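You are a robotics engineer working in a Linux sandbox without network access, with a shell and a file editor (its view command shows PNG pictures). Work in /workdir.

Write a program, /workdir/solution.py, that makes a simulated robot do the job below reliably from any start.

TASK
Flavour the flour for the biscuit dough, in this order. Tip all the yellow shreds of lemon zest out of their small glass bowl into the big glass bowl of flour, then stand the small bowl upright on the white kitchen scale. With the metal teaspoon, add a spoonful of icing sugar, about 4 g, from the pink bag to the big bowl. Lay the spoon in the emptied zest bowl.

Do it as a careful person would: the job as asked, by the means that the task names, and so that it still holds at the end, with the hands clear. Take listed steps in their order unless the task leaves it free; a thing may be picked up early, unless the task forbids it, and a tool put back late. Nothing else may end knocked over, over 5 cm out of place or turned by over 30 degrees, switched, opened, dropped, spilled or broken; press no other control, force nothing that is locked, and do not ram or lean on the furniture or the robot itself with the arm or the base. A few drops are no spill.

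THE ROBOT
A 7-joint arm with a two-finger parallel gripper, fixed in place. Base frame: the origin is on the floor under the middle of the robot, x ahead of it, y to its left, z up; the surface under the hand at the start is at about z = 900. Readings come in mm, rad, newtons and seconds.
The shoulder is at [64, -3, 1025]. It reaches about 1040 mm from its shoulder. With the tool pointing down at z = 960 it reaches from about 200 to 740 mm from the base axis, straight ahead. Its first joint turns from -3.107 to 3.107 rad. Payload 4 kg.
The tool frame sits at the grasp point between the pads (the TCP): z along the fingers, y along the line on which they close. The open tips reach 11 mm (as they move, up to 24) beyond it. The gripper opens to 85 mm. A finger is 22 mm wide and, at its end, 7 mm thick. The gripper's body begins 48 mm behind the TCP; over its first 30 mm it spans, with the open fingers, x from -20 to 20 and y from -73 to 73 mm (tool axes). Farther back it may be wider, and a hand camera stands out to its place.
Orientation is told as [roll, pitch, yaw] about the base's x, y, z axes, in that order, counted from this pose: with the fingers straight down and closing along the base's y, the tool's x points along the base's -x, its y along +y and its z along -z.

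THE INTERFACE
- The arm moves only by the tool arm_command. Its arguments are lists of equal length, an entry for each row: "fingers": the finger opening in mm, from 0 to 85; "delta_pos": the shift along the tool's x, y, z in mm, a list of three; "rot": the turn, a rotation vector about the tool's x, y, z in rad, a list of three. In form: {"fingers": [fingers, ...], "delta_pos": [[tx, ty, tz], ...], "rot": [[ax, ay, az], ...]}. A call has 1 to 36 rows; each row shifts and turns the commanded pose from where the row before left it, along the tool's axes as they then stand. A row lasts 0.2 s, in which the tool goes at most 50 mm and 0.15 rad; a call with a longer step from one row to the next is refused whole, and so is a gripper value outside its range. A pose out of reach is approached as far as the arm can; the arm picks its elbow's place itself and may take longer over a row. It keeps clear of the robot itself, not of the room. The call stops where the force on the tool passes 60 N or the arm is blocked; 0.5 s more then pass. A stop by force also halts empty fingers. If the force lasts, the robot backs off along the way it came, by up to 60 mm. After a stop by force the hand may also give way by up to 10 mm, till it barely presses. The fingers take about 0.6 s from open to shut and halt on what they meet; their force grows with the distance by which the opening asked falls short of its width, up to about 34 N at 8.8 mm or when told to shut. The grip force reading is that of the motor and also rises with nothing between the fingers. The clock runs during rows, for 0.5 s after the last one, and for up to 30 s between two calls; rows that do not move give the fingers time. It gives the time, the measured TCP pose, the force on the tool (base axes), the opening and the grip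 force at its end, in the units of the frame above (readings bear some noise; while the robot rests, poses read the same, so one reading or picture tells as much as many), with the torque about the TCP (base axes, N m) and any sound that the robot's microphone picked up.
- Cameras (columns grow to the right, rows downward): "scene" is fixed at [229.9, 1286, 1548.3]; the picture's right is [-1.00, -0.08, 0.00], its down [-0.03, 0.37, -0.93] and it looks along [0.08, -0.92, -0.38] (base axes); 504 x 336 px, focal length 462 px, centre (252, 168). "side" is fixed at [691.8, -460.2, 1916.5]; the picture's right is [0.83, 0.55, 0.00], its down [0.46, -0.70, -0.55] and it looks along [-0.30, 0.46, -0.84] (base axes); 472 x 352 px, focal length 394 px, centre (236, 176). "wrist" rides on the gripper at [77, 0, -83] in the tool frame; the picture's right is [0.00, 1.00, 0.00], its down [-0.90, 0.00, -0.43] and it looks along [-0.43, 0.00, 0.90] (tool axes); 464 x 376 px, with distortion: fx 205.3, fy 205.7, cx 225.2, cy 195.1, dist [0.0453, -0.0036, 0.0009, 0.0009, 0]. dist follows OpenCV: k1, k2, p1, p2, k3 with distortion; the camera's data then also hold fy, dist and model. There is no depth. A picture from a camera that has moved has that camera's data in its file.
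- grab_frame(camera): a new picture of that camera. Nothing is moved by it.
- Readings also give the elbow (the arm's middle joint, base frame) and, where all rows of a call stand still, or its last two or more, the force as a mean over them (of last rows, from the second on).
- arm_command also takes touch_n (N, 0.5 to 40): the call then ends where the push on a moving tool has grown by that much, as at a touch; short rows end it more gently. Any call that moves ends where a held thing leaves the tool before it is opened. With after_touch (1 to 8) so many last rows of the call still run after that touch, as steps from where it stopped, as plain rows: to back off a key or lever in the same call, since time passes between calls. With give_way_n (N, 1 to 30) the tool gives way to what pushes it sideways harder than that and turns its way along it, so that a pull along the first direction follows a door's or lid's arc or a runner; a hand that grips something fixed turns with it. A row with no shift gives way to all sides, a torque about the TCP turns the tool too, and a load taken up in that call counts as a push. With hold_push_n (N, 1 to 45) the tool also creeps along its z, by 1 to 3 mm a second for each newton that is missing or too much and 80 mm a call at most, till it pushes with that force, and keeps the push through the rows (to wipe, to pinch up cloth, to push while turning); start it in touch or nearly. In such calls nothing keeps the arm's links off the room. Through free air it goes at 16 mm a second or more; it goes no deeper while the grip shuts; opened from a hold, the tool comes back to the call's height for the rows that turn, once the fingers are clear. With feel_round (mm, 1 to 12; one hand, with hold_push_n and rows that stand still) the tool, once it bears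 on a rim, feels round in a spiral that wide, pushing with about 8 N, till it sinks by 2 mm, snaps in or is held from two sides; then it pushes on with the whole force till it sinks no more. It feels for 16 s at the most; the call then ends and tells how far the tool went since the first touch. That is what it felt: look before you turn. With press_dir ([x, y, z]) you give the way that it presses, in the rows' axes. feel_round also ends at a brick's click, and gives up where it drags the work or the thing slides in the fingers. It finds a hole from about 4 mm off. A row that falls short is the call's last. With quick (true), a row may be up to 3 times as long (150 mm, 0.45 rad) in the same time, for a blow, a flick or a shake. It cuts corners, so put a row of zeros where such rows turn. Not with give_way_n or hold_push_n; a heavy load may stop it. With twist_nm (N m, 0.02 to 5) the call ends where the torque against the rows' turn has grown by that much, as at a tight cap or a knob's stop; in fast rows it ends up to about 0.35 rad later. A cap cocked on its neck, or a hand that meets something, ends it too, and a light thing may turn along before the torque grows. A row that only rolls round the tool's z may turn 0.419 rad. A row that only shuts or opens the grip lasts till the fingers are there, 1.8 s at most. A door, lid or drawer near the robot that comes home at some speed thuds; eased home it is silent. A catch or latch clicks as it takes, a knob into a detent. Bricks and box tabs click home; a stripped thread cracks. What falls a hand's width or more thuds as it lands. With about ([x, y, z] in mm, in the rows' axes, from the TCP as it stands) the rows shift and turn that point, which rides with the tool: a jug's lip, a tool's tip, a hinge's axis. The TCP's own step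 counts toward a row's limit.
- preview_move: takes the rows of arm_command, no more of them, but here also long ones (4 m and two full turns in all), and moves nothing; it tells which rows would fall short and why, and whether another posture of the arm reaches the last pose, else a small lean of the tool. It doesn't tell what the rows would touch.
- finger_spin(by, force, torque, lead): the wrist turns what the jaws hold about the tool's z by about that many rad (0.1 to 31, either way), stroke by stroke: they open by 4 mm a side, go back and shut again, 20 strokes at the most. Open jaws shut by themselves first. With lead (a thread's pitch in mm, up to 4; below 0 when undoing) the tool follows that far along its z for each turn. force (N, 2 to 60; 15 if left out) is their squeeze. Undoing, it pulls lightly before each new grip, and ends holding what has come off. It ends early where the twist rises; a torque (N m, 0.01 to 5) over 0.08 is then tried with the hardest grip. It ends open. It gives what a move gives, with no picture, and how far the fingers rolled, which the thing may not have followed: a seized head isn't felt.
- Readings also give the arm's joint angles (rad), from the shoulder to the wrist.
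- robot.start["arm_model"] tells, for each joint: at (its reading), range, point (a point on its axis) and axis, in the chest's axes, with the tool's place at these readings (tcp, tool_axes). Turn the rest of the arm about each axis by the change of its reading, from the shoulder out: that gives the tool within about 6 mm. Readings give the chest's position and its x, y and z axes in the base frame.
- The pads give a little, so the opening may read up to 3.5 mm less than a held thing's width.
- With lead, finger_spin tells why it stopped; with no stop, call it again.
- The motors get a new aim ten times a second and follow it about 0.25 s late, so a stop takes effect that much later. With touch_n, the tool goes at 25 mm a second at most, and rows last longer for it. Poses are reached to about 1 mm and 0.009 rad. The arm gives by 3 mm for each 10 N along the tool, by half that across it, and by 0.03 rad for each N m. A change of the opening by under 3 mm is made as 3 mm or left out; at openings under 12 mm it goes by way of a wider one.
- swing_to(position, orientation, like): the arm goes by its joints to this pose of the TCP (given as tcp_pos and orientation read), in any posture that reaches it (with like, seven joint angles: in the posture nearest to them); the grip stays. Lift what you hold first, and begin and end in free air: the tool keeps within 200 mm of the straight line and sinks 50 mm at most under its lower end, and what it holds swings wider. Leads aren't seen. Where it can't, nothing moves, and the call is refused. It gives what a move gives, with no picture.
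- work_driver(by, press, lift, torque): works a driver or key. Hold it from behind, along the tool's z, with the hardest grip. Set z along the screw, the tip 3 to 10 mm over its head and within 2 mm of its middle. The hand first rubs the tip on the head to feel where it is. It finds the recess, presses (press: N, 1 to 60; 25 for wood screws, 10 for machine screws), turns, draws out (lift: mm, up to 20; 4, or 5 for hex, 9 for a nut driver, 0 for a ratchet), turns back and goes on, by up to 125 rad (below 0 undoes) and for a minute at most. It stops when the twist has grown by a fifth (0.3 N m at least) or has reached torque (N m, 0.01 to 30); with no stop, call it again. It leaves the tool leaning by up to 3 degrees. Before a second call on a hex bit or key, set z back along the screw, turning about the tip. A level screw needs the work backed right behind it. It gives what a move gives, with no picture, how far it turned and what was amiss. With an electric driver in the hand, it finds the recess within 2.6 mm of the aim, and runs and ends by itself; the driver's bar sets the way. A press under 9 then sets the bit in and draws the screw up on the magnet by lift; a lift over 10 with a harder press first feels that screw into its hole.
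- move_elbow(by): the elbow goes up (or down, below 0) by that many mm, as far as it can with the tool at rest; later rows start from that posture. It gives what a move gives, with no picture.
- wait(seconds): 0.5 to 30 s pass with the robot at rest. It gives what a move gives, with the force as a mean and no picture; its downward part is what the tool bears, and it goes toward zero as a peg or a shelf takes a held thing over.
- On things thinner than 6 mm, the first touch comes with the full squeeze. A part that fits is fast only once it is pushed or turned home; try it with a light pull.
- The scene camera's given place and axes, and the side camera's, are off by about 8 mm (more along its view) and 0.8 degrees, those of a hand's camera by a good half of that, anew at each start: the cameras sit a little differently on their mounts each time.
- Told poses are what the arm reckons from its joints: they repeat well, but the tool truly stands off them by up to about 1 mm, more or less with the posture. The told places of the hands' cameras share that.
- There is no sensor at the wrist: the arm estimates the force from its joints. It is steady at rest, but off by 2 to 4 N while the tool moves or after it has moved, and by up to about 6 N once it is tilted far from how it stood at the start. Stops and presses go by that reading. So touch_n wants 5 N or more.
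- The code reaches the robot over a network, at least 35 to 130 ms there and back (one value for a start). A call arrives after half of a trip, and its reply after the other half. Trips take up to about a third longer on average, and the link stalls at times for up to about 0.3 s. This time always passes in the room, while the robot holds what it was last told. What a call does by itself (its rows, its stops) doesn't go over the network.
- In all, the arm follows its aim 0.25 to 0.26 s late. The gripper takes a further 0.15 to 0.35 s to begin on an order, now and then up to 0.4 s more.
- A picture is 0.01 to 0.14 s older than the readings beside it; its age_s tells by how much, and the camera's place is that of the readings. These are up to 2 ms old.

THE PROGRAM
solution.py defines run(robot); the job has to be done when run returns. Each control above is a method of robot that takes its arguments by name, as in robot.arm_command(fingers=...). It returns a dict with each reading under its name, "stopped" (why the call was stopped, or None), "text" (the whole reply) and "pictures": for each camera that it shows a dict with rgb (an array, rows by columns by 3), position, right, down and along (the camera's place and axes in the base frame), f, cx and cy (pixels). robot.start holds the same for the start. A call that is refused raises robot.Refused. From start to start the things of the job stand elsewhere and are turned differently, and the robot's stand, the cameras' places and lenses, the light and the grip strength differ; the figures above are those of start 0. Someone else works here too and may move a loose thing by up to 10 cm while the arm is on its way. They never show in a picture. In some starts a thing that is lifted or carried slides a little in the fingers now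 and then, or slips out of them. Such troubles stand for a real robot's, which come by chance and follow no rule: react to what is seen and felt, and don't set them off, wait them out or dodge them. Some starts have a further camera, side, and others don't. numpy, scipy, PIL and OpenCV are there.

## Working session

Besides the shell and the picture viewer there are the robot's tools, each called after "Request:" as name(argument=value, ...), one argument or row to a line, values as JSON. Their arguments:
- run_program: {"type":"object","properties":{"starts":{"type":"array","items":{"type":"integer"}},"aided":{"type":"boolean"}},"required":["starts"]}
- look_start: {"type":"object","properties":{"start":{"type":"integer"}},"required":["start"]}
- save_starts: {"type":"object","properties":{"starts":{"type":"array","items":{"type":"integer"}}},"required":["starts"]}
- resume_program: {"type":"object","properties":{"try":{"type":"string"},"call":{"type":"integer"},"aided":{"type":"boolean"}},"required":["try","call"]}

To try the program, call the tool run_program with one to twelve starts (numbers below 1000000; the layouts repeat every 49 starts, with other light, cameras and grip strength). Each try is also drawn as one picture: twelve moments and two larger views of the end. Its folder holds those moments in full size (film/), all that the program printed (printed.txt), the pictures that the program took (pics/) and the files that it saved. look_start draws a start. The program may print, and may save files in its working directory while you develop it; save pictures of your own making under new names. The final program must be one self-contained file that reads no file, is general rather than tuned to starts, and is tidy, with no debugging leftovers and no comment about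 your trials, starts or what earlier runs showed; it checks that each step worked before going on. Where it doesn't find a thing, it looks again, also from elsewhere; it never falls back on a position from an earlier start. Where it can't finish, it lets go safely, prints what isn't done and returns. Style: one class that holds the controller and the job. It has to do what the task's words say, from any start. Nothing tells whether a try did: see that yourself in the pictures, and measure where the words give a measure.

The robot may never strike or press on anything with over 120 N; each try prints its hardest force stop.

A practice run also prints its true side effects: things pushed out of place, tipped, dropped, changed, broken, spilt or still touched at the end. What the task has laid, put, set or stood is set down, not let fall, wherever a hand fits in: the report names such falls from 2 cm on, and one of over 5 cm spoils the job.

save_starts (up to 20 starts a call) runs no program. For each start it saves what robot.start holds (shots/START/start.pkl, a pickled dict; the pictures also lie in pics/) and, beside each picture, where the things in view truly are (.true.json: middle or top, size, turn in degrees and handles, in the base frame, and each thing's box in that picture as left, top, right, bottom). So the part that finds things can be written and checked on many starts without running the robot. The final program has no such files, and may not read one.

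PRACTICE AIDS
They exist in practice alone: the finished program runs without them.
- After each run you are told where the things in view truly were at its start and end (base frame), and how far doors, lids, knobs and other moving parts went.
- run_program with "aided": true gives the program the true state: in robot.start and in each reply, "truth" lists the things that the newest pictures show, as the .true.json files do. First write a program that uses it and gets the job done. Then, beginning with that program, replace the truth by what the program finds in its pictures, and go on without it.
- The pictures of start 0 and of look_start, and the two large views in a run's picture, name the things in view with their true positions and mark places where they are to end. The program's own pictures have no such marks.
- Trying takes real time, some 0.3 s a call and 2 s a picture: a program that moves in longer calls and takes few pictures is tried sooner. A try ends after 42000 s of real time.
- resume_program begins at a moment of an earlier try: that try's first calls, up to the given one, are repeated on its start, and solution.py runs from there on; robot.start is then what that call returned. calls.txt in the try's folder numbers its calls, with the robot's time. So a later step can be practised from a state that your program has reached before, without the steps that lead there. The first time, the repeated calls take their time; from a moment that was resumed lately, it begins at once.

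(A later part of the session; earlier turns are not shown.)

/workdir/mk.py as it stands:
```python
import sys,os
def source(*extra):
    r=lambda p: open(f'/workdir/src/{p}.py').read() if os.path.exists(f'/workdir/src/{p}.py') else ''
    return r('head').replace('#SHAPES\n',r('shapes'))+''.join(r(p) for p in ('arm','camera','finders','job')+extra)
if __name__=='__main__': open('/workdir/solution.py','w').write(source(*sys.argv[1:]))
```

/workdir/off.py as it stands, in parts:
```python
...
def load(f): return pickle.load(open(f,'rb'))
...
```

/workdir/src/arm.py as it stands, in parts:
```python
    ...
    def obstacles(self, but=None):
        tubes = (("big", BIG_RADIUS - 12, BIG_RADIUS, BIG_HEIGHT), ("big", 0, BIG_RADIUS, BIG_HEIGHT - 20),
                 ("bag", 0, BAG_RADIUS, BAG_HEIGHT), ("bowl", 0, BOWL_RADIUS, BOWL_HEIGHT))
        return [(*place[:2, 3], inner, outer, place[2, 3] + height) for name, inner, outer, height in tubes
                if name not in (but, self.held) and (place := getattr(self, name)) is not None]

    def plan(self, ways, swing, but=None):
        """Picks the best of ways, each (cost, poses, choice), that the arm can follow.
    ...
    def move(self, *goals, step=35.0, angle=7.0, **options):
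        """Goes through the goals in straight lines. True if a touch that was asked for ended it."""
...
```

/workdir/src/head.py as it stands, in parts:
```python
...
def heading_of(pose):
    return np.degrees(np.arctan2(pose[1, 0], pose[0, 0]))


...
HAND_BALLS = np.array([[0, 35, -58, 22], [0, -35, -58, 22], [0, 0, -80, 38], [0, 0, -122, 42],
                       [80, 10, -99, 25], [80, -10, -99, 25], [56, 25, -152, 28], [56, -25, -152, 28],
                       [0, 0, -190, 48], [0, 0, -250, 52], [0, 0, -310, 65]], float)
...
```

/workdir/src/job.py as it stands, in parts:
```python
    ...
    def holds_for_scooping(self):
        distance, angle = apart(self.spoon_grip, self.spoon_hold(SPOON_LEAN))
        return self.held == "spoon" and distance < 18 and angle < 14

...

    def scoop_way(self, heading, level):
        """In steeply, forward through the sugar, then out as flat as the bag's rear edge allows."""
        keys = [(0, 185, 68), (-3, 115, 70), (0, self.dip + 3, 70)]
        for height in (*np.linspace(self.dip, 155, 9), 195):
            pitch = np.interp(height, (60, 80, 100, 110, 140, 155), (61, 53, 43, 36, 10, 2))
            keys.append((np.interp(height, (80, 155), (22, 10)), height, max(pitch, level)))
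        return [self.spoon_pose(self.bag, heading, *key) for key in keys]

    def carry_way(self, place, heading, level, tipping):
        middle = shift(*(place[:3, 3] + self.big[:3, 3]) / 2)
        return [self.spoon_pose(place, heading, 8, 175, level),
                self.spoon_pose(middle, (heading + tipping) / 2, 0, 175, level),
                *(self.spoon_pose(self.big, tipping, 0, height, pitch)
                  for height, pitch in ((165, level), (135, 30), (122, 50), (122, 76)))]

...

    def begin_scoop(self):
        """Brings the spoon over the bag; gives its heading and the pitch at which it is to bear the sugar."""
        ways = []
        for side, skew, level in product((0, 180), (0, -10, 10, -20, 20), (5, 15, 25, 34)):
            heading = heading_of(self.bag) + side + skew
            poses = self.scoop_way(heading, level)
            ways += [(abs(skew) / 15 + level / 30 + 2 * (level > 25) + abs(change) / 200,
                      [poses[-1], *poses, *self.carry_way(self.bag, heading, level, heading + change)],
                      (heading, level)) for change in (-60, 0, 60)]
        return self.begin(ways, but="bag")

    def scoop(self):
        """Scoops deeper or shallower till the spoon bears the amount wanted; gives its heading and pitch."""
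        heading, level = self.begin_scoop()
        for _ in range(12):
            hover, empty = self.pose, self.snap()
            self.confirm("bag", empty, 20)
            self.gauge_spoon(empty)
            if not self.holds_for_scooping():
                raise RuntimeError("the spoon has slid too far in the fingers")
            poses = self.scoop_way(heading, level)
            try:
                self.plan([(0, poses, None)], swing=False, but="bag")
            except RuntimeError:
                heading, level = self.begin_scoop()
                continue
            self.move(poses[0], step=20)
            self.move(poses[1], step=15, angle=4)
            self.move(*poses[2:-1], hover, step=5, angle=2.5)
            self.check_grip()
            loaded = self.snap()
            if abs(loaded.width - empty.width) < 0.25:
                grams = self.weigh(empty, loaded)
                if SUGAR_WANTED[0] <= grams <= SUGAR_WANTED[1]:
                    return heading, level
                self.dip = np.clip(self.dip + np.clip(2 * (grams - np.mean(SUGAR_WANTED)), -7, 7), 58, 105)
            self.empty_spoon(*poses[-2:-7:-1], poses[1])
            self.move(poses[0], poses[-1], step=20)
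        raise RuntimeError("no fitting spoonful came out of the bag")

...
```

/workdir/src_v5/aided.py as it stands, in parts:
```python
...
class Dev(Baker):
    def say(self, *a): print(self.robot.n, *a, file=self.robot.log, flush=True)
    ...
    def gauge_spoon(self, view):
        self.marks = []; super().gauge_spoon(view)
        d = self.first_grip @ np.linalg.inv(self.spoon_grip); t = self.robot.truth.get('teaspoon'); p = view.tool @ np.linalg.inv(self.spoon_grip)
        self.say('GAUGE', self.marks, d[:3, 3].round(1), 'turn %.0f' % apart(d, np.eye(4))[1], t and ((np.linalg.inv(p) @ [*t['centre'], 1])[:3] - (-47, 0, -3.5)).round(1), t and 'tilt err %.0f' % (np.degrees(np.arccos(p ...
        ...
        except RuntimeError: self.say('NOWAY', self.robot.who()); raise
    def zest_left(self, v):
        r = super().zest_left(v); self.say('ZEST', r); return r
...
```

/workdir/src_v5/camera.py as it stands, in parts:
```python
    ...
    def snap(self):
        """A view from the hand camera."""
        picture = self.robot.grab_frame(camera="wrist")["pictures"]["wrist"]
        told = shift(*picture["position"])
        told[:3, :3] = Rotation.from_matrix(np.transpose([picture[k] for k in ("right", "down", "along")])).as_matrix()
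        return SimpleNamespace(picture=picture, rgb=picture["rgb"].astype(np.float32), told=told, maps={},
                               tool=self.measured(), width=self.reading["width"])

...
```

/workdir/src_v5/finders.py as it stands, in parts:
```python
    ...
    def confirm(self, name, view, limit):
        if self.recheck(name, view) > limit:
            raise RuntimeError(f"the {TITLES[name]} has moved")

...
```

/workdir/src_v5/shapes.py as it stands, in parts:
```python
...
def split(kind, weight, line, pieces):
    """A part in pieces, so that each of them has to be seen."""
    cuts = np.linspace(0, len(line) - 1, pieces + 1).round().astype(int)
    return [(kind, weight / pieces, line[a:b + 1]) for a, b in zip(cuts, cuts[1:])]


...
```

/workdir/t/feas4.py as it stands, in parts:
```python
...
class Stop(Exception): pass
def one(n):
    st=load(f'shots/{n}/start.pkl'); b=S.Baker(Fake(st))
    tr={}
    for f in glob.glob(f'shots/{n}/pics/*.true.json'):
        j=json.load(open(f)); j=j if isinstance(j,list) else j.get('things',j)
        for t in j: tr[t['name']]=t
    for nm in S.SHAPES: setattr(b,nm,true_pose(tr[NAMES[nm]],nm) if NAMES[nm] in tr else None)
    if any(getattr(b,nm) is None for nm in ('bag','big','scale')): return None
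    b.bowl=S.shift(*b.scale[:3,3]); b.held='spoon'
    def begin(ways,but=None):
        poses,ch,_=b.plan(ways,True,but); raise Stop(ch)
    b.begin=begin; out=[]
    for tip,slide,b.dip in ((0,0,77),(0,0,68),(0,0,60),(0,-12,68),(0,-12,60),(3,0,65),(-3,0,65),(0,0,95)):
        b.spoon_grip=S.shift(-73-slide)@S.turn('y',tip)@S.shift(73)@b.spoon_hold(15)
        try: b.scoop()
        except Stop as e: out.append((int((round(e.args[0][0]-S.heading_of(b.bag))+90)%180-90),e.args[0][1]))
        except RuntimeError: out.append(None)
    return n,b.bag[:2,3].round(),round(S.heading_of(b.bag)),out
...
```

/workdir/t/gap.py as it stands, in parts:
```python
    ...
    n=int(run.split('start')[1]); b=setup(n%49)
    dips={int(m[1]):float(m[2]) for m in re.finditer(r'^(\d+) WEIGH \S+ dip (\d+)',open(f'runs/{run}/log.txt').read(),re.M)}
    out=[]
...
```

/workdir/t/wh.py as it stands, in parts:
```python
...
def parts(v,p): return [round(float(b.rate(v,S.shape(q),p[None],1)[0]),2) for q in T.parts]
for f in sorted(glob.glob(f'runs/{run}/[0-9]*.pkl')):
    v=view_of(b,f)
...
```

```bash
cd /workdir && python - <<'E'
def sub(f,a,b):
    s=open(f).read(); assert s.count(a)==1,(f,a,s.count(a)); open(f,'w').write(s.replace(a,b))
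sub('src/head.py','[80, 10, -99, 25], [80, -10, -99, 25]','[80, 13, -99, 21], [80, -13, -99, 21]')
sub('src/arm.py','BIG_RADIUS - 12,','BIG_RADIUS - 8,')
sub('src/job.py','''    def scoop_way(self, heading, level):
        """In steeply, forward through the sugar, then out as flat as the bag's rear edge allows."""
        keys = [(0, 185, 68), (-3, 115, 70), (0, self.dip + 3, 70)]
''','''    def scoop_way(self, heading, level, steep):
        """In steeply, forward through the sugar, then out as flat as the bag's rear edge allows."""
        ahead = 1.3 * (70 - steep)
        keys = [(ahead, 185, steep - 2), (ahead - 3, 115, steep), (ahead, self.dip + 3, steep)]
''')
s=open('src/job.py').read()
a=s.index('    def begin_scoop'); b=s.index('            self.move(poses[0], step=20)\n')
s=s[:a]+'''    def begin_scoop(self):
        """Brings the spoon over the bag; gives its heading and its pitches for bearing and for dipping."""
        ways = []
        for side, skew, level, steep in product((0, 180), (0, -10, 10, -20, 20), (5, 15, 25, 34), (70, 63)):
            heading = heading_of(self.bag) + side + skew
            poses = self.scoop_way(heading, level, steep)
            cost = abs(skew) / 15 + level / 30 + 2 * (level > 25) + (70 - steep) / 7
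            ways += [(cost + abs(change) / 200,
                      [poses[-1], *poses, *self.carry_way(self.bag, heading, level, heading + change)],
                      (heading, level, steep)) for change in (-60, 0, 60)]
        return self.begin(ways, but="bag")

    def scoop(self):
        """Scoops deeper or shallower till the spoon bears the amount wanted; gives its heading and pitch."""
        angles = self.begin_scoop()
        for _ in range(12):
            hover, empty = self.pose, self.snap()
            self.confirm("bag", empty, 20)
            self.gauge_spoon(empty)
            if not self.holds_for_scooping():
                raise RuntimeError("the spoon has slid too far in the fingers")
            poses = self.scoop_way(*angles)
            try:
                self.plan([(0, poses, None)], swing=False, but="bag")
            except RuntimeError:
                angles = self.begin_scoop()
                continue
'''+s[b:]
s=s.replace("                    return heading, level\n","                    return angles[:2]\n")
open('src/job.py','w').write(s)
for f in ('t/feas2.py','t/feas4.py'):
    s=open(f).read(); s=s.replace("%180-90),e.args[0][1]))","%180-90),*e.args[0][1:]))"); open(f,'w').write(s)
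E
export OMP_NUM_THREADS=1 OPENBLAS_NUM_THREADS=1; time python t/feas4.py | sed 's/, /,/g; s/(0,5,70)/./g' ; python t/feas2.py | grep "None"
```

```text
0 [ 327. -351.] -96 [(0,15,70),(0,15,70),.,.,(10,15,70),.,(0,15,70),(0,15,70)]
1 [ 455. -329.] -28 [(0,25,70),(0,25,70),(0,25,70),(0,25,70),(0,25,70),(0,15,70),(0,25,70),(0,25,70)]
2 [ 405. -289.] -94 [.,(-20,5,70),(-20,5,70),(-20,5,70),(-20,5,70),(-20,5,70),(0,5,63),(0,15,70)]
3 [ 336. -311.] -80 [.,(0,5,63),(0,5,63),(-10,5,70),(-10,5,70),(-10,5,70),(0,15,63),.]
4 [ 500. -352.] -44 [(0,25,70),(0,25,70),(0,25,70),(0,25,70),(0,25,70),(0,25,70),(0,25,70),(0,25,70)]
5 [ 396. -325.] -82 [(0,15,70),(10,15,70),(10,15,70),(10,15,70),(10,15,70),(10,15,70),(0,15,70),(0,15,70)]
6 [ 382. -398.] -150 [(0,15,70),(0,15,70),(0,15,70),(0,15,70),(0,15,70),.,(0,15,70),(0,15,70)]
7 [ 404. -352.] 146 [(0,25,70),(0,25,70),(0,25,70),(0,15,70),(0,15,70),(0,15,70),(0,25,70),(0,25,70)]
8 [ 483. -374.] 83 [(0,25,63),(0,25,63),(0,25,63),(0,15,63),(-20,15,70),(0,15,63),(0,25,63),(0,25,70)]
9 [ 287. -325.] -71 [(-10,5,70),(-20,5,70),(-20,5,70),(-20,5,70),(-20,5,70),(-20,5,70),(-10,15,70),(-10,5,70)]
10 [ 309. -350.] -50 [(20,15,70),(20,15,70),(20,5,70),(20,5,70),(20,5,70),(20,5,70),(20,15,70),(10,15,70)]
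11 [ 420. -388.] 156 [(0,25,70),(0,25,70),(0,25,70),(0,25,70),(0,25,70),(0,25,70),(0,25,70),(0,25,70)]
12 [ 470. -410.] -90 [(0,25,63),(0,25,63),(0,25,63),(0,25,63),None,(0,25,63),(0,25,70),(0,25,70)]
13 [ 404. -341.] -130 [.,.,.,.,.,.,.,.]
14 [ 399. -408.] 150 [(0,25,70),(0,25,70),(0,25,70),(0,25,70),(0,25,70),(0,25,70),(0,25,70),(0,25,70)]
15 [ 429. -320.] 166 [(0,15,70),(0,15,70),(0,15,70),(0,15,70),(0,15,70),(0,15,70),(0,25,70),(0,15,70)]
16 [ 434. -285.] 32 [(0,15,70),(0,15,70),(0,15,70),(0,15,70),(0,15,70),(0,15,70),(0,25,70),(0,15,70)]
17 [ 414. -354.] 82 [(0,15,63),(0,15,63),(20,15,70),(20,15,70),(-20,5,70),(20,15,70),(0,15,63),(0,15,70)]
18 [ 400. -340.] 142 [(0,25,70),(10,15,70),(10,15,70),(10,15,70),(10,15,70),(10,15,70),(0,25,70),(10,15,70)]
19 [ 308. -286.] 4 [.,.,.,.,.,.,.,.]
20 [ 440. -342.] 17 [(0,15,70),(0,15,70),(0,15,70),(0,15,70),(0,15,70),(0,15,70),(0,25,70),(0,15,70)]
21 [ 355. -282.] 155 [(10,5,70),(10,5,70),(10,5,70),(20,5,70),(20,5,70),(20,5,70),(10,15,70),.]
22 [ 388. -275.] -172 [.,.,.,.,.,.,(0,15,70),.]
23 [ 390. -340.] -165 [(0,15,70),(0,15,70),(0,15,70),.,(0,15,70),.,(0,15,70),(0,15,70)]
24 [ 483. -288.] -105 [.,(-10,5,70),(-10,5,70),(-10,5,70),(-10,5,70),(-10,5,70),.,(0,15,70)]
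25 [ 389. -359.] -109 [.,(-20,5,70),(-20,5,70),(-20,5,70),(-20,5,70),(-20,5,70),(-20,5,70),(0,15,70)]
26 [ 416. -335.] 118 [(0,15,70),(0,15,63),(10,15,70),(10,15,70),(10,15,70),(10,15,63),(0,25,63),(0,15,70)]
27 [ 438. -292.] 105 [(0,15,70),(0,15,70),(0,15,70),(0,15,70),(0,15,70),(0,15,70),(0,25,70),(0,15,70)]
28 [ 403. -337.] -172 [(0,15,70),(0,15,70),(0,15,70),(0,15,70),(0,15,70),.,(0,15,70),(0,15,70)]
29 [ 478. -339.] 122 [(0,25,70),(10,25,70),(10,25,70),(10,25,70),(10,25,70),(10,15,70),(10,25,70),(0,25,70)]
30 [ 406. -297.] 89 [.,(0,5,63),(10,5,70),(20,15,70),(20,15,70),(10,5,70),(10,15,70),(0,15,70)]
31 [ 377. -355.] 159 [(0,15,70),(0,15,70),(0,15,70),(0,15,70),(0,15,70),(0,15,70),(0,25,70),(0,15,70)]
32 [ 506. -390.] 72 [(0,25,70),(0,25,70),(0,25,63),(0,25,63),(-20,5,70),(0,25,63),(0,34,63),(0,25,70)]
33 [ 453. -315.] -169 [(0,15,70),(0,15,70),(0,15,70),(0,15,70),(0,15,70),(0,15,70),(0,25,70),(0,15,70)]
34 [ 321. -317.] 7 [.,.,.,.,.,.,.,.]
35 [ 327. -329.] 158 [(0,15,70),(0,15,70),(0,15,70),.,.,.,(0,15,70),(0,15,70)]
36 [ 384. -393.] -113 [(0,15,70),(0,15,70),(0,15,70),(0,15,70),.,(0,15,70),(0,15,70),(0,15,70)]
37 [ 293. -279.] 85 [.,.,.,.,.,.,.,.]
38 [ 283. -178.] 109 [(-20,5,70),(-20,5,70),(-20,5,70),(-20,5,70),(-20,5,70),(-20,5,70),(-20,5,70),(-10,5,70)]
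39 [ 335. -379.] -95 [(0,15,70),(10,15,70),(10,15,70),(20,15,70),(20,15,70),(10,5,70),(10,15,70),(0,15,70)]
40 [ 321. -336.] -139 [.,.,.,.,.,.,.,.]
41 [ 345. -313.] -2 [.,.,.,.,.,.,(0,15,70),.]
42 [ 442. -345.] -101 [(0,15,63),(0,15,63),(-20,5,70),(-20,5,70),(-20,5,70),(-20,5,70),(0,15,63),(0,15,70)]
43 [ 481. -366.] -166 [(0,25,70),(0,25,70),(0,25,70),(0,25,70),(0,25,70),(0,25,70),(0,25,70),(0,25,70)]
44 [ 347. -345.] -150 [.,.,(0,15,70),(0,15,70),(0,15,70),.,.,.]
45 [ 352. -328.] 44 [.,.,.,.,.,.,.,.]
46 [ 401. -337.] -162 [(0,15,70),(0,15,70),(0,15,70),.,.,.,(0,15,70),(0,15,70)]
47 [ 344. -295.] -46 [(0,15,63),(0,15,63),(0,15,63),(0,15,63),(-20,5,70),(-20,5,70),(0,25,70),(0,15,70)]
48 [ 397. -290.] 31 [(0,15,70),(0,15,70),(0,15,70),(0,15,70),(0,15,70),.,(0,15,70),(0,15,70)]
real	3m21.428s
user	5m55.053s
sys	0m5.573s
```

```bash
cd /workdir && python - <<'E'
s=open('src/aided.py').read()
s=s.replace("    def zest_left(","    def begin_scoop(self):\n        r = super().begin_scoop(); self.say('SCOOP', np.round(r), round(heading_of(self.bag))); return r\n    def zest_left(")
open('src/aided.py','w').write(s)
E
python mk.py aided && sed -i 's/(5, 15, 25, 34), (70, 63))/(34,), (63,))/' solution.py && grep -n "(34,)" solution.py
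```

```text
882:        for side, skew, level, steep in product((0, 180), (0, -10, 10, -20, 20), (34,), (63,)):
```

Request:
run_program(
  starts=[12,32,8],
  aided=true,
)

```text
start 12: the program ran to its end; ended at 384 s after 199 calls; force stops 0; side effects: none; picture: runs/041_start12/film.png
truly, at the start (base frame, mm): zest bowl middle [440.0, 80.0, 933.0], turned -90.0 degrees; glass mixing bowl middle [530.0, -180.0, 959.0], turned -90.0 degrees; kitchen scale pan top [703.0, 56.0, 918.0], turned -87.0 degrees; teaspoon middle [401.0, 391.0, 907.0], turned 86.0 degrees; bag of icing sugar middle [470.0, -410.0, 969.0], turned -90.0 degrees; kitchen scale tare button middle [602.0, -4.0, 919.0], slid to -0.0 (shut 0.0, open 2.0)
truly, at the end (base frame, mm): zest bowl middle [709.0, 69.0, 951.0], turned -109.0 degrees; glass mixing bowl middle [530.0, -180.0, 959.0], turned -90.0 degrees; kitchen scale pan top [703.0, 56.0, 918.0], turned -87.0 degrees; teaspoon middle [721.0, 57.0, 959.0], turned 134.0 degrees; bag of icing sugar middle [470.0, -410.0, 969.0], turned -90.0 degrees; kitchen scale middle [685.0, 55.0, 909.0], turned -87.0 degrees; kitchen scale tare button middle [602.0, -4.0, 919.0], slid to -0.0 (shut 0.0, open 2.0); filling bowl middle [900.0, 0.0, 927.0], turned -90.0 degrees; pastry brush middle [700.0, 260.0, 906.0], turned -2.0 degrees; icing bowl middle [905.0, 145.0, 927.0], turned -90.0 degrees; ring biscuit middle [848.0, 340.0, 909.0], turned -5.0 degrees; round biscuit middle [890.0, 316.0, 909.0], turned -90.0 degrees; biscuit dough middle [650.0, 400.0, 912.0]; lid middle [1080.0, 135.0, 1145.0], turned -80.0 degrees; open bag of flour middle [1075.0, 0.0, 994.0], turned -96.0 degrees; egg yolk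 middle [884.0, -286.0, 912.0]
truly, parts that move: kitchen scale tare button slides from 0 (shut) to 2 (open) mm: -0 at the start, -0 to -0 on the way, -0 at the end; top baking unit drawer slides from 0 (shut) to 475 (open) mm: 0 at the start, 0 to 0 on the way, 0 at the end; right baking cupboard door turns from 0 (shut) to 108 (open) degrees: 0 at the start, 0 to 0 on the way, 0 at the end; cooker front left knob turns from 180 (shut) to 0 (open) degrees: 180 at the start, 180 to 180 on the way, 180 at the end; second baking unit drawer slides from 0 (shut) to 475 (open) mm: 0 at the start, 0 to 0 on the way, 0 at the end
Setback: the sugar bag has moved
Setback: the spoon has moved
Done.

start 32: the program ran to its end; ended at 1289 s after 595 calls; force stops 0; side effects: none; picture: runs/041_start32/film.png
truly, at the start (base frame, mm): zest bowl middle [476.0, 48.0, 933.0], turned -179.0 degrees; glass mixing bowl middle [580.0, -180.0, 959.0], turned -90.0 degrees; kitchen scale pan top [753.0, 56.0, 918.0], turned -87.0 degrees; teaspoon middle [481.0, 404.0, 907.0], turned -79.0 degrees; bag of icing sugar middle [506.0, -390.0, 969.0], turned 72.0 degrees
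truly, at the end (base frame, mm): zest bowl middle [755.0, 57.0, 951.0], turned 140.0 degrees; glass mixing bowl middle [580.0, -181.0, 959.0], turned -90.0 degrees; kitchen scale pan top [753.0, 56.0, 918.0], turned -87.0 degrees; teaspoon middle [764.0, 43.0, 959.0], turned 121.0 degrees; bag of icing sugar middle [507.0, -385.0, 969.0], turned 72.0 degrees; kitchen scale tare button middle [652.0, -5.0, 919.0], slid to -0.0 (shut 0.0, open 2.0); kitchen scale middle [735.0, 55.0, 909.0], turned -87.0 degrees; pastry brush middle [750.0, 260.0, 906.0], turned -2.0 degrees; filling bowl middle [950.0, 0.0, 927.0], turned -90.0 degrees; icing bowl middle [955.0, 145.0, 927.0], turned -90.0 degrees; biscuit dough middle [700.0, 400.0, 912.0]; ring biscuit middle [898.0, 340.0, 909.0], turned -5.0 degrees
truly, parts that move: kitchen scale tare button slides from 0 (shut) to 2 (open) mm: -0 at the start, -0 to -0 on the way, -0 at the end; top baking unit drawer slides from 0 (shut) to 475 (open) mm: 0 at the start, 0 to 0 on the way, 0 at the end; cooker front left knob turns from 180 (shut) to 0 (open) degrees: 180 at the start, 180 to 180 on the way, 180 at the end; second baking unit drawer slides from 0 (shut) to 475 (open) mm: 0 at the start, 0 to 0 on the way, 0 at the end
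Setback: stopped in row 5: the held thing left the tool; the commanded pose is now the measured one
167 swing_to REFUSED it found no way there; nothing moved [-0.59  0.64  0.15  0.52  0.23  1.74  2.04] add_sugar/scoop/begin_scoop/begin_scoop/begin/swing
Setback: the spoon has slid too far in the fingers
231 swing_to REFUSED it found no way there; nothing moved [-1.05 -0.32 -0.99  2.11 -0.23  0.34  2.68] add_sugar/take_spoon/right_spoon/right_spoon/turn_spoon_over/begin/swing
Setback: stopped in row 5: the held thing left the tool; the commanded pose is now the measured one
Setback: the spoon has slid too far in the fingers
Setback: the spoon has slid too far in the fingers
Done.

start 8: the program ran to its end; ended at 255 s after 121 calls; force stops 0; side effects: none; picture: runs/041_start8/film.png
truly, at the start (base frame, mm): zest bowl middle [433.0, 209.0, 933.0], turned -142.0 degrees; glass mixing bowl middle [580.0, -180.0, 959.0], turned -90.0 degrees; kitchen scale pan top [753.0, 56.0, 918.0], turned -87.0 degrees; teaspoon middle [459.0, 410.0, 907.0], turned -109.0 degrees; bag of icing sugar middle [483.0, -374.0, 969.0], turned 83.0 degrees
truly, at the end (base frame, mm): zest bowl middle [755.0, 63.0, 951.0], turned 178.0 degrees; glass mixing bowl middle [580.0, -180.0, 959.0], turned -90.0 degrees; kitchen scale pan top [753.0, 56.0, 918.0], turned -87.0 degrees; teaspoon middle [766.0, 51.0, 959.0], turned 121.0 degrees; bag of icing sugar middle [483.0, -374.0, 969.0], turned 83.0 degrees; kitchen scale tare button middle [652.0, -5.0, 919.0], slid to -0.0 (shut 0.0, open 2.0); kitchen scale middle [735.0, 55.0, 909.0], turned -87.0 degrees; pastry brush middle [750.0, 260.0, 906.0], turned -2.0 degrees; filling bowl middle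 [950.0, 0.0, 927.0], turned -90.0 degrees; icing bowl middle [955.0, 145.0, 927.0], turned -90.0 degrees; biscuit dough middle [700.0, 400.0, 912.0]; ring biscuit middle [898.0, 340.0, 909.0], turned -5.0 degrees
truly, parts that move: kitchen scale tare button slides from 0 (shut) to 2 (open) mm: -0 at the start, -0 to -0 on the way, -0 at the end; top baking unit drawer slides from 0 (shut) to 475 (open) mm: 0 at the start, 0 to 0 on the way, 0 at the end; cooker front left knob turns from 180 (shut) to 0 (open) degrees: 180 at the start, 180 to 180 on the way, 180 at the end
Done.
```

```bash
cd /workdir; for r in 12 32 8; do echo == $r; grep "SCOOP\|WEIGH\|GAUGE\|FIND bag\|NOWAY\|left the\|FACEDOWN\|ROOM" runs/041_start$r/log.txt | cut -c1-150; done
```

```text
== 12
56 FIND bag [0.56, 0.56] moved 2 err [ 1.  -1.3] h 1 tilt 0
73 GAUGE [0.23] [ 4.5 -0.5 -4.6] turn 4 [-4.3  0.2  0.7] tilt err 4
77 SCOOP [91. 34. 63.] 91
78 FIND bag [0.39, 0.38] moved 0 err [ 0.6 -1.3] h 1 tilt 0
78 GAUGE [0.43] [ 0.2 -0.4  0.5] turn 1 [-0.3  0.3 -0.3] tilt err 1
83 WEIGH 1.5 dip 77
87 FIND bag [0.35, 0.43] moved 115 err [107.3 -44.2] h 90 tilt 0
101 FIND bag [0.08, 0.45] moved 116 err [ 0.1 -0.3] h 0 tilt 0
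103 FIND bag [0.55, 0.55] moved 1 err [ 0.5 -0.7] h 1 tilt 0
107 ROOM [0.03]
111 FACEDOWN False [0.55, 0.46] err [-1.  -0.3] h 0 tilt 5
137 FIND bag [0.56, 0.56] moved 1 err [ 1.5 -1. ] h 1 tilt 0
141 ROOM [0.03]
145 FACEDOWN False [0.65, 0.49] err [ 0.6 -3. ] h -2 tilt 18
169 GAUGE [0.41] [ 1.1 -0.7 -0.4] turn 2 [-2.4  0.7 -0.5] tilt err 2
172 SCOOP [91. 34. 63.] -89
173 FIND bag [0.38, 0.4] moved 2 err [ 2.1 -2.8] h 6 tilt 0
173 GAUGE [0.38] [-1.3 -0.9  0.6] turn 1 [-0.3  1.4 -1.1] tilt err 1
178 WEIGH 3.6 dip 72
184 WEIGH 3.3 dip 72
188 GAUGE [0.51] [ 0.7 -0.4  0. ] turn 0 [-0.7  0.2 -0. ] tilt err 0
== 32
56 FIND bag [0.54, 0.54] moved 4 err [-2.4 -2.5] h 1 tilt 0
73 GAUGE [0.46] [ 0.1 -1.2  1. ] turn 1 [-0.2  1.4 -1.8] tilt err 1
74 arm_c t151 [ 474.  435. 1088.] F [1.1, -0.4, 0.2] w 0.0 q [ 0.97  0.73  0.17  0.68  0.09  1.7  -2.23]  stopped in row 5: the held thing left the to
81 FIND bag [0.54, 0.54] moved 3 err [-2.   0.4] h 1 tilt 0
96 ROOM [0.03]
100 FACEDOWN False [0.58, 0.48] err [ 2.7 -0.1] h -1 tilt 18
125 GAUGE [0.39] [-0.4 -0.   0.7] turn 1 [ 0.5  1.2 -1.7] tilt err 1
137 ROOM [0.03]
141 FACEDOWN False [0.61, 0.5] err [ 2.6 -0.3] h 0 tilt 0
165 GAUGE [0.52] [-0.2 -0.5 -0.3] turn 1 [-0.6  1.   0. ] tilt err -0
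169 SCOOP [73. 34. 63.] 73
170 FIND bag [0.44, 0.44] moved 2 err [-0.1 -0.5] h 0 tilt 0
170 GAUGE [0.44] [-0.3  0.8 -0. ] turn 0 [-1.4 -0.2 -0.2] tilt err -1
175 WEIGH 1.1 dip 77
179 FIND bag [0.42, 0.42] moved 0 err [-0.5 -0.3] h -0 tilt 0
179 GAUGE [0.46] [-6.5  0.7  1.2] turn 1 [-0.3 -0.5 -0.7] tilt err -1
184 WEIGH 1.3 dip 71
188 FIND bag [0.36, 0.39] moved 1 err [-0.2 -1. ] h -3 tilt 0
188 GAUGE [0.43] [-10.6   0.9   0.2] turn 0 [-0.7  0.  -0.8] tilt err -0
193 WEIGH 3.0 dip 65
197 FIND bag [0.42, 0.42] moved 1 err [-1.4 -0.3] h 0 tilt 0
197 GAUGE [0.4] [-11.6   1.2   0.5] turn 2 [-0.2  0.   0.2] tilt err -2
202 WEIGH 1.5 dip 63
206 FIND bag [0.37, 0.37] moved 2 err [ 0.  -0.4] h -2 tilt 0
206 GAUGE [0.41] [-19.1   1.4  -2.7] turn 2 [-1.5 -0.6 -1.3] tilt err -0
220 FIND bag [0.56, 0.56] moved 2 err [ 0.4 -2.4] h 1 tilt 0
224 ROOM [0.03]
228 FACEDOWN True [0.42, 0.44] err [ 2.5 -1.9] h 9 tilt 5
248 ROOM [0.03]
252 FACEDOWN False [0.65, 0.52] err [ 1.2 -0.4] h 2 tilt 0
275 arm_c t599 [501.  22. 962.] F [1.3, -1.1, -0.7] w 0.0 q [-0.17  0.53 -0.15  1.46 -0.11  1.34  2.41]  stopped in row 5: the held thing left the too
284 FIND bag [0.56, 0.56] moved 0 err [ 0.2 -2.2] h 1 tilt 0
298 ROOM [0.03]
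303 FACEDOWN False [0.53, 0.44] err [-0.6  1.8] h 1 tilt 0
327 GAUGE [0.42] [-0.7 -0.3  0.8] turn 2 [-1.3  0.7  0.4] tilt err -0
330 SCOOP [73. 34. 63.] 73
331 FIND bag [0.37, 0.4] moved 1 err [ 0.2 -1.1] h -1 tilt 0
331 GAUGE [0.39] [-5.6  0.   1.9] turn 3 [-1.  -0.1  0.5] tilt err -2
331 NOWAY _run_module_as_main/add_sugar/scoop
334 SCOOP [71. 34. 63.] 71
335 FIND bag [0.39, 0.41] moved 0 err [-0.  -1.3] h -1 tilt 0
335 GAUGE [0.41] [-5.4  0.3  2. ] turn 3 [-0.1 -0.2  0.9] tilt err -2
340 WEIGH 1.1 dip 58
344 FIND bag [0.37, 0.41] moved 1 err [ 0.  -1.2] h 1 tilt 0
344 GAUGE [0.44] [-11.4   0.4   1. ] turn 2 [-1.5  0.1 -1.1] tilt err -1
349 WEIGH 1.0 dip 58
353 FIND bag [0.38, 0.39] moved 1 err [ 0.  -0.7] h -1 tilt 0
353 GAUGE [0.44] [-11.9   0.8   0.2] turn 1 [-1.3  0.2 -1.2] tilt err -0
358 WEIGH 2.0 dip 58
362 FIND bag [0.37, 0.37] moved 0 err [ 0.2 -0.9] h -1 tilt 0
362 GAUGE [0.41] [-12.8  -0.    1. ] turn 2 [-0.5  0.3 -0.2] tilt err -2
367 WEIGH 2.8 dip 58
371 FIND bag [0.33, 0.36] moved 1 err [-0.7 -1. ] h -1 tilt 0
371 GAUGE [0.38] [-22.8   0.6  -7. ] turn 4 [-0.5  0.5  1.6] tilt err 2
385 FIND bag [0.51, 0.51] moved 2 err [-0.1 -3.1] h 1 tilt 0
389 ROOM [0.03]
393 FACEDOWN False [0.59, 0.48] err [ 4.9 -4.1] h -2 tilt 3
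417 GAUGE [0.34] [-1.9 -0.6  1.3] turn 2 [-1.7  0.2 -0.1] tilt err 2
420 SCOOP [73. 34. 63.] 73
421 FIND bag [0.38, 0.38] moved 2 err [ 0.7 -1.1] h -0 tilt 0
421 GAUGE [0.42] [-5.7  0.1  1.5] turn 3 [-1.4  0.3  0.3] tilt err -3
426 WEIGH 1.9 dip 58
430 FIND bag [0.4, 0.41] moved 1 err [ 0.6 -1.3] h -0 tilt 0
430 GAUGE [0.43] [-6.3  0.4  1.3] turn 2 [-0.8 -0.3  0.9] tilt err -2
435 WEIGH 2.8 dip 58
439 FIND bag [0.39, 0.41] moved 0 err [ 0.1 -1.7] h 0 tilt 0
439 GAUGE [0.42] [-6.8  0.3  1.7] turn 3 [-0.6 -0.2  1.2] tilt err -2
444 WEIGH 1.8 dip 58
448 FIND bag [0.4, 0.4] moved 0 err [ 0.  -1.8] h 1 tilt 0
448 GAUGE [0.4] [-6.5  0.3  1. ] turn 2 [-0.7  0.3  0.9] tilt err -2
453 WEIGH 3.2 dip 58
457 FIND bag [0.39, 0.39] moved 1 err [ 0.9 -1.2] h 0 tilt 0
457 GAUGE [0.44] [-6.5  0.2  2.2] turn 3 [-1.1 -0.1  0.8] tilt err -3
462 WEIGH 1.7 dip 58
466 FIND bag [0.38, 0.42] moved 0 err [-0.1 -1.5] h -0 tilt 0
466 GAUGE [0.44] [-6.   0.1  1.8] turn 3 [-1.1  0.4  0.8] tilt err -2
471 WEIGH 1.6 dip 58
475 FIND bag [0.37, 0.41] moved 1 err [ 0.3 -0.6] h 1 tilt 0
475 GAUGE [0.42] [-15.2   0.4   1. ] turn 2 [-0.7  0.3 -0.6] tilt err -2
480 WEIGH 1.8 dip 58
484 FIND bag [0.36, 0.36] moved 0 err [ 0.7 -1.9] h 1 tilt 0
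484 GAUGE [0.37] [-16.1  -0.1  -0.9] turn 2 [-1.4  0.3 -1.7] tilt err 1
489 WEIGH 2.5 dip 58
493 FIND bag [0.41, 0.41] moved 1 err [-0.2 -1.4] h 0 tilt 0
493 GAUGE [0.42] [-17.    0.2  -0.9] turn 1 [-0.8  0.1  0.5] tilt err -2
498 WEIGH 2.3 dip 58
502 FIND bag [0.41, 0.41] moved 0 err [-0.1 -1.4] h 0 tilt 0
502 GAUGE [0.44] [-16.7   0.2  -1. ] turn 1 [-0.5  0.1  0. ] tilt err -1
507 WEIGH 2.3 dip 58
511 FIND bag [0.39, 0.39] moved 0 err [-0.5 -1.2] h -0 tilt 0
511 GAUGE [0.43] [-17.1   0.5   0. ] turn 0 [-1.6 -0.2 -1.2] tilt err -0
520 FIND bag [0.38, 0.38] moved 2 err [ 1.  -1.4] h 1 tilt 0
520 GAUGE [0.41] [-20.2   0.4  -2.3] turn 1 [-0.7 -0.3 -0.9] tilt err -1
534 FIND bag [0.55, 0.55] moved 2 err [-0.7 -2.7] h 1 tilt 0
538 ROOM [0.03]
542 FACEDOWN False [0.65, 0.53] err [ 0.4 -1.8] h 1 tilt 5
566 GAUGE [0.46] [-0.9 -0.6  0.3] turn 2 [-2.   1.5  0.5] tilt err 2
569 SCOOP [73. 34. 63.] 73
570 FIND bag [0.41, 0.41] moved 1 err [-0.6 -1.4] h 1 tilt 0
570 GAUGE [0.42] [-1.5  0.   0.9] turn 0 [-1.2  0.1 -1.3] tilt err -0
575 WEIGH 3.5 dip 58
581 WEIGH 3.8 dip 58
585 GAUGE [0.48] [-0.5 -0.4  2.1] turn 3 [-1.4  0.6  0.3] tilt err -1
== 8
56 FIND bag [0.55, 0.55] moved 0 err [-0.7 -0.1] h 2 tilt 0
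73 GAUGE [0.42] [ 5.1 -1.2 -6. ] turn 6 [-4.4  1.5 -0.1] tilt err 6
77 SCOOP [85. 34. 63.] 85
78 FIND bag [0.49, 0.49] moved 1 err [-1.1 -1.4] h -1 tilt 0
78 GAUGE [0.39] [ 1.  -0.   0.3] turn 1 [-1.5  0.1 -1. ] tilt err 1
83 WEIGH 2.6 dip 77
87 FIND bag [0.44, 0.44] moved 1 err [-2.4 -1.2] h 0 tilt 0
87 GAUGE [0.38] [ 0.8 -0.  -0.1] turn 1 [-1.2  0.3 -0.9] tilt err 1
92 WEIGH 1.3 dip 74
96 FIND bag [0.43, 0.43] moved 0 err [-2.2 -1.3] h 0 tilt 0
96 GAUGE [0.42] [ 0.6 -0.3  0.4] turn 1 [-0.4  0.3 -1.4] tilt err 1
101 WEIGH 3.8 dip 68
107 WEIGH 1.9 dip 68
111 GAUGE [0.53] [ 1.1 -0.7  0.3] turn 1 [-1.5  0.2 -0.9] tilt err 2
```

```bash
cd /workdir && cat > t/ld.py <<'E'
"""ld.py RUN...: the spoon in each picture that was weighed"""
import sys,re,glob,pickle,cv2,numpy as np
ims=[]
for run in sys.argv[1:]:
    L=open(f'runs/{run}/log.txt').read()
    for m in list(re.finditer(r'^(\d+) WEIGH (\S+) dip (\d+)',L,re.M))[-9:]:
        k=int(m[1]); fs=sorted(glob.glob(f'runs/{run}/[0-9]*.pkl')); i=[j for j,f in enumerate(fs) if int(f.split('/')[-1][:3])==k][0]
        for f in ([fs[i]] if 'scoop' in fs[i] else [fs[i-1],fs[i]]):
            im=np.ascontiguousarray(cv2.resize(pickle.load(open(f,'rb'))['pic']['rgb'][20:220,150:300],(200,267),interpolation=cv2.INTER_CUBIC))
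            cv2.putText(im,f"{run.split('start')[1]} {f.split('/')[-1][:3]} {m[2]}@{m[3]}",(2,14),0,0.5,(255,255,0),2); ims.append(im)
ims+=[ims[0]*0]*(-len(ims)%7)
cv2.imwrite('v/ld.png',np.vstack([np.hstack(ims[k:k+7]) for k in range(0,len(ims),7)])[...,::-1])
E
python t/ld.py 041_start8 041_start12 041_start32
```

```text
(no output)
```

View /workdir/v/ld.png

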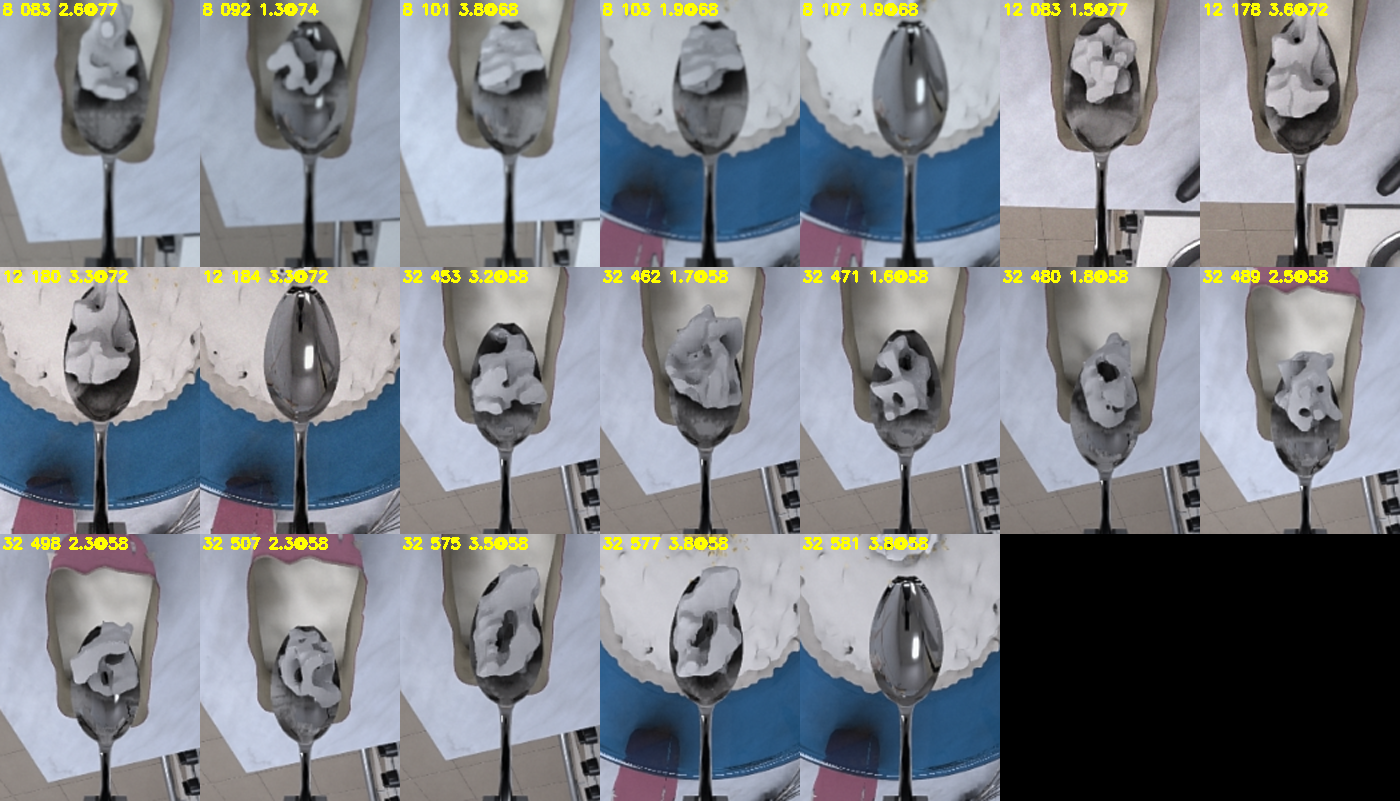

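```bash
cd /workdir && cat sugdata.py sug.py; cat src/x_weigh.py src/weigh_dev.py; ls t; cat lcd.py; ls runs
```

```text
G={'021_start35':{36:5,58:2},'021_start40':{37:3,59:4,81:3},'021_start46':{37:4,59:4,81:3,103:4,125:4},'021_start47':{51:4,75:6,99:3,123:3,145:5},'020_start13':{96:3,116:2,136:0},'020_start25':{114:1.5},'020_start28':{94:1}}
import glob,os
def pairs():
    for r,d in G.items():
        fs=sorted(glob.glob(f'runs/{r}/*scoop.pkl'))
        for n,g in d.items():
            k=[i for i,f in enumerate(fs) if int(os.path.basename(f)[:3])==n][0]
            yield r,fs[k-1],fs[k],g
import pickle,glob,sys,cv2,numpy as np,re
from mont import mont
from geo import *
ims=[]
for d in sys.argv[1:]:
    fs=sorted(glob.glob(f'runs/{d}/*.pkl'))
    sc=[f for f in fs if f.endswith('scoop.pkl')]
    lcd=[f for f in fs if f.endswith('=lcd.pkl')]
    row=[]
    for f,g in zip(sc[1::2],lcd):
        i=cv2.resize(load(f)['pic']['rgb'][25:175,160:290],None,fx=2,fy=2,interpolation=cv2.INTER_CUBIC)
        cv2.putText(i,d[4:]+' '+f.split('/')[2][:3],(5,15),0,0.45,(255,255,0),1)
        D=load(g); t=[x for x in D['truth'] if x['name']=='kitchen scale pan'][0]['top']
        l=plane(D['pic'],np.array(t)+[-101,0,0],[0,-1,0],[1,0,0],(-39,39),(-14,14),0.3)
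        row.append(np.vstack([i,l[:,:260]]))
    row+= [np.zeros_like(row[0])]*(5-len(row)); ims+=row
mont(ims,5,'v/m.png',1)
SUGAR_WANTED = (-1, 99)
class Weigher(Dev):
    def weigh(self, a, b):
        self.g = super().weigh(a, b); return self.g
    def extra(self):
        heading, level = self.scoop()
        print('SCOOP', self.robot.n, round(self.g, 1), self.dip)
        self.dip = np.clip(self.dip + np.clip(2 * (self.g - 4.2), -7, 7) - 1.5, 58, 105)
        ways = []
        for change, lv, (p, r) in product(range(-180, 181, 20), (15, 30), ((72, 0), (50, 65), (50, -65))):
            h = heading + change
            mid = shift(*(self.bag[:3, 3] + self.pan[:3, 3]) / 2)
            ways.append((abs(change) / 200 + lv / 30 + abs(r) / 30, [self.spoon_pose(mid, (heading + h) / 2, 0, 185, lv), self.spoon_pose(self.pan, h, 0, 140, lv),
                 self.spoon_pose(self.pan, h, 0, 90, 35), self.spoon_pose(self.pan, h, 0, 70, 45), self.spoon_pose(self.pan, h, 0, 70, p, r)], None))
        poses = self.plan(ways, swing=False)[0]
        self.move(*poses[:2], step=14, angle=3)
        self.empty_spoon(*poses[2:])
        self.move(*poses[-2:0:-1])
        self.lcd()
    def lcd(self):
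        x, y = self.scale[:2, 3]
        self.look_from(x - 130, y + 110, 1270, yaws=(-25,), leans=(0,))
    def work(self):
        self.survey(); self.spare_place = (self.spoon @ shift(-47))[:2, 3]; self.pan = shift(*self.scale[:2, 3], 885)
        n = 0
        for _ in range(14):
            try:
                if n == 8: break
                if not self.held:
                    self.locate('bag'); self.take_spoon()
                    if not self.holds_for_scooping(): self.set_spoon_down(); self.take_spoon()
                self.extra(); n += 1
            except RuntimeError as e:
                print(e); self.free_hand()
def run(robot):
    Weigher(Spy(robot)).work()
class Weigher(Aided):
    extras = 3
    def extra(self, dip):
        self.dip = dip
        print('EXTRA dip', dip)
        heading, level = self.scoop()
        self.move(self.spoon_pose(self.bag, heading, 8, 185, level), step=14)
        ways = []
        for change, lv, (p, r) in product(range(-180, 181, 20), (15, 30), ((72, 0), (50, 65), (50, -65))):
            h = heading + change
            mid = shift(*(self.bag[:3, 3] + self.bowl[:3, 3]) / 2)
            ways.append((abs(change) / 200 + lv / 30 + abs(r) / 30, [self.spoon_pose(mid, (heading + h) / 2, 0, 185, lv), self.spoon_pose(self.bowl, h, 0, 140, lv),
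                 self.spoon_pose(self.bowl, h, 0, 90, 35), self.spoon_pose(self.bowl, h, 0, 70, 45), self.spoon_pose(self.bowl, h, 0, 70, p, r)], None))
        try: poses = self.plan(ways, swing=False, but='bowl')[0]
        except RuntimeError:
            print('no way for extra'); p = self.scoop_way(heading, level); self.empty_spoon(p[-1], *p[-2:-6:-1], p[1]); self.move(p[0]); return
        self.move(*poses[:2], step=14, angle=3)
        self.empty_spoon(*poses[2:])
        self.move(*poses[-2:0:-1])
        self.lcd()
    def lcd(self):
        x, y = self.scale[:2, 3]
        self.robot.tag = 'lcd'; self.look_from(x - 130, y + 110, 1270, yaws=(-25,), leans=(0,)); self.robot.tag = ''
    def work(self):
        self.survey(); self.spare_place = self.bowl[:2, 3]; self.bowl = shift(*self.scale[:2, 3], 885)
        rng = np.random.default_rng(int(self.bag[0, 3] * 7 + self.spoon[1, 3]) % 1000)
        dips = list(np.round(np.array([80, 74, 70, 66, 62]) + rng.uniform(-3, 3, 5)))
        for _ in range(12):
            try:
                if not dips: break
                if not self.held:
                    self.locate('bag'); self.take_spoon()
                    if not self.holds_for_scooping(): self.set_spoon_down(); self.take_spoon()
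                self.extra(dips[0]); dips.pop(0)
            except RuntimeError as e:
                print(e); self.free_hand()
def run(robot):
    Weigher(Spy(robot)).work()
bag.py
c1.py
c2.py
c3.py
cam.py
col.py
ev.py
feas.py
feas2.py
feas3.py
feas4.py
fl.py
ga.py
gap.py
gl.py
ld.py
lean.py
ov.py
rm.py
rm2.py
sp2.py
su.pkl
su.py
su2.py
th.py
wh.py
from off import *
ims=[]
for d in sys.argv[1:]:
    b=baker(d); row=[]
    for f in sorted(glob.glob(f'runs/{d}/*lcd*.pkl'))[:8]:
        v=view_of(b,f); X,Y=np.meshgrid(np.arange(-30,30,0.5),np.arange(-88,-116,-0.5))
        u,w=b.pixels(v,np.c_[X.ravel(),Y.ravel(),0*X.ravel()],true(v,'scale'))
        i=np.uint8(cv2.remap(v.rgb,u.reshape(X.shape),w.reshape(X.shape),cv2.INTER_CUBIC).clip(0,255))
        cv2.putText(i,d[9:]+' '+f.split('/')[2][:3],(2,10),0,0.35,(255,0,0),1); row.append(i)
    ims+=row+[np.zeros((56,120,3),np.uint8)]*(8-len(row))
mont(ims,8,'v/m.png',1)
004_start0
005_start10
006_start0
007_start0
008_start0
009_start0
010_start0
011_start0
012_start0
013_start0
014_start0
015_start0
016_start0
017_start0
018_start1
018_start2
018_start3
018_start4
019_start11
019_start5
019_start6
019_start7
019_start8
019_start9
020_start13
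020_start15
020_start19
020_start25
020_start26
020_start28
021_start34
021_start35
021_start37
021_start38
021_start39
021_start40
021_start46
021_start47
022_start34
023_start28
024_start0
024_start12
025_start12
025_start15
025_start19
025_start28
026_start25
026_start26
026_start28
026_start35
027_start14
027_start16
027_start17
027_start18
027_start20
027_start21
028_start12
028_start20
028_start25
028_start26
029_start12
030_start12
031_start12
032_start20
032_start28
032_start34
032_start37
032_start38
032_start39
033_start101
033_start122
033_start129
033_start140
033_start183
033_start226
034_start267
034_start317
034_start370
034_start421
034_start473
034_start523
034_start580
034_start631
034_start681
034_start731
034_start783
034_start786
036_start317
037_start317
038_start731
039_start1030
039_start1082
039_start1132
039_start1182
039_start1232
039_start1282
039_start1332
039_start1382
039_start1432
039_start1482
039_start1532
039_start980
040_start731
041_start12
041_start32
041_start8
```

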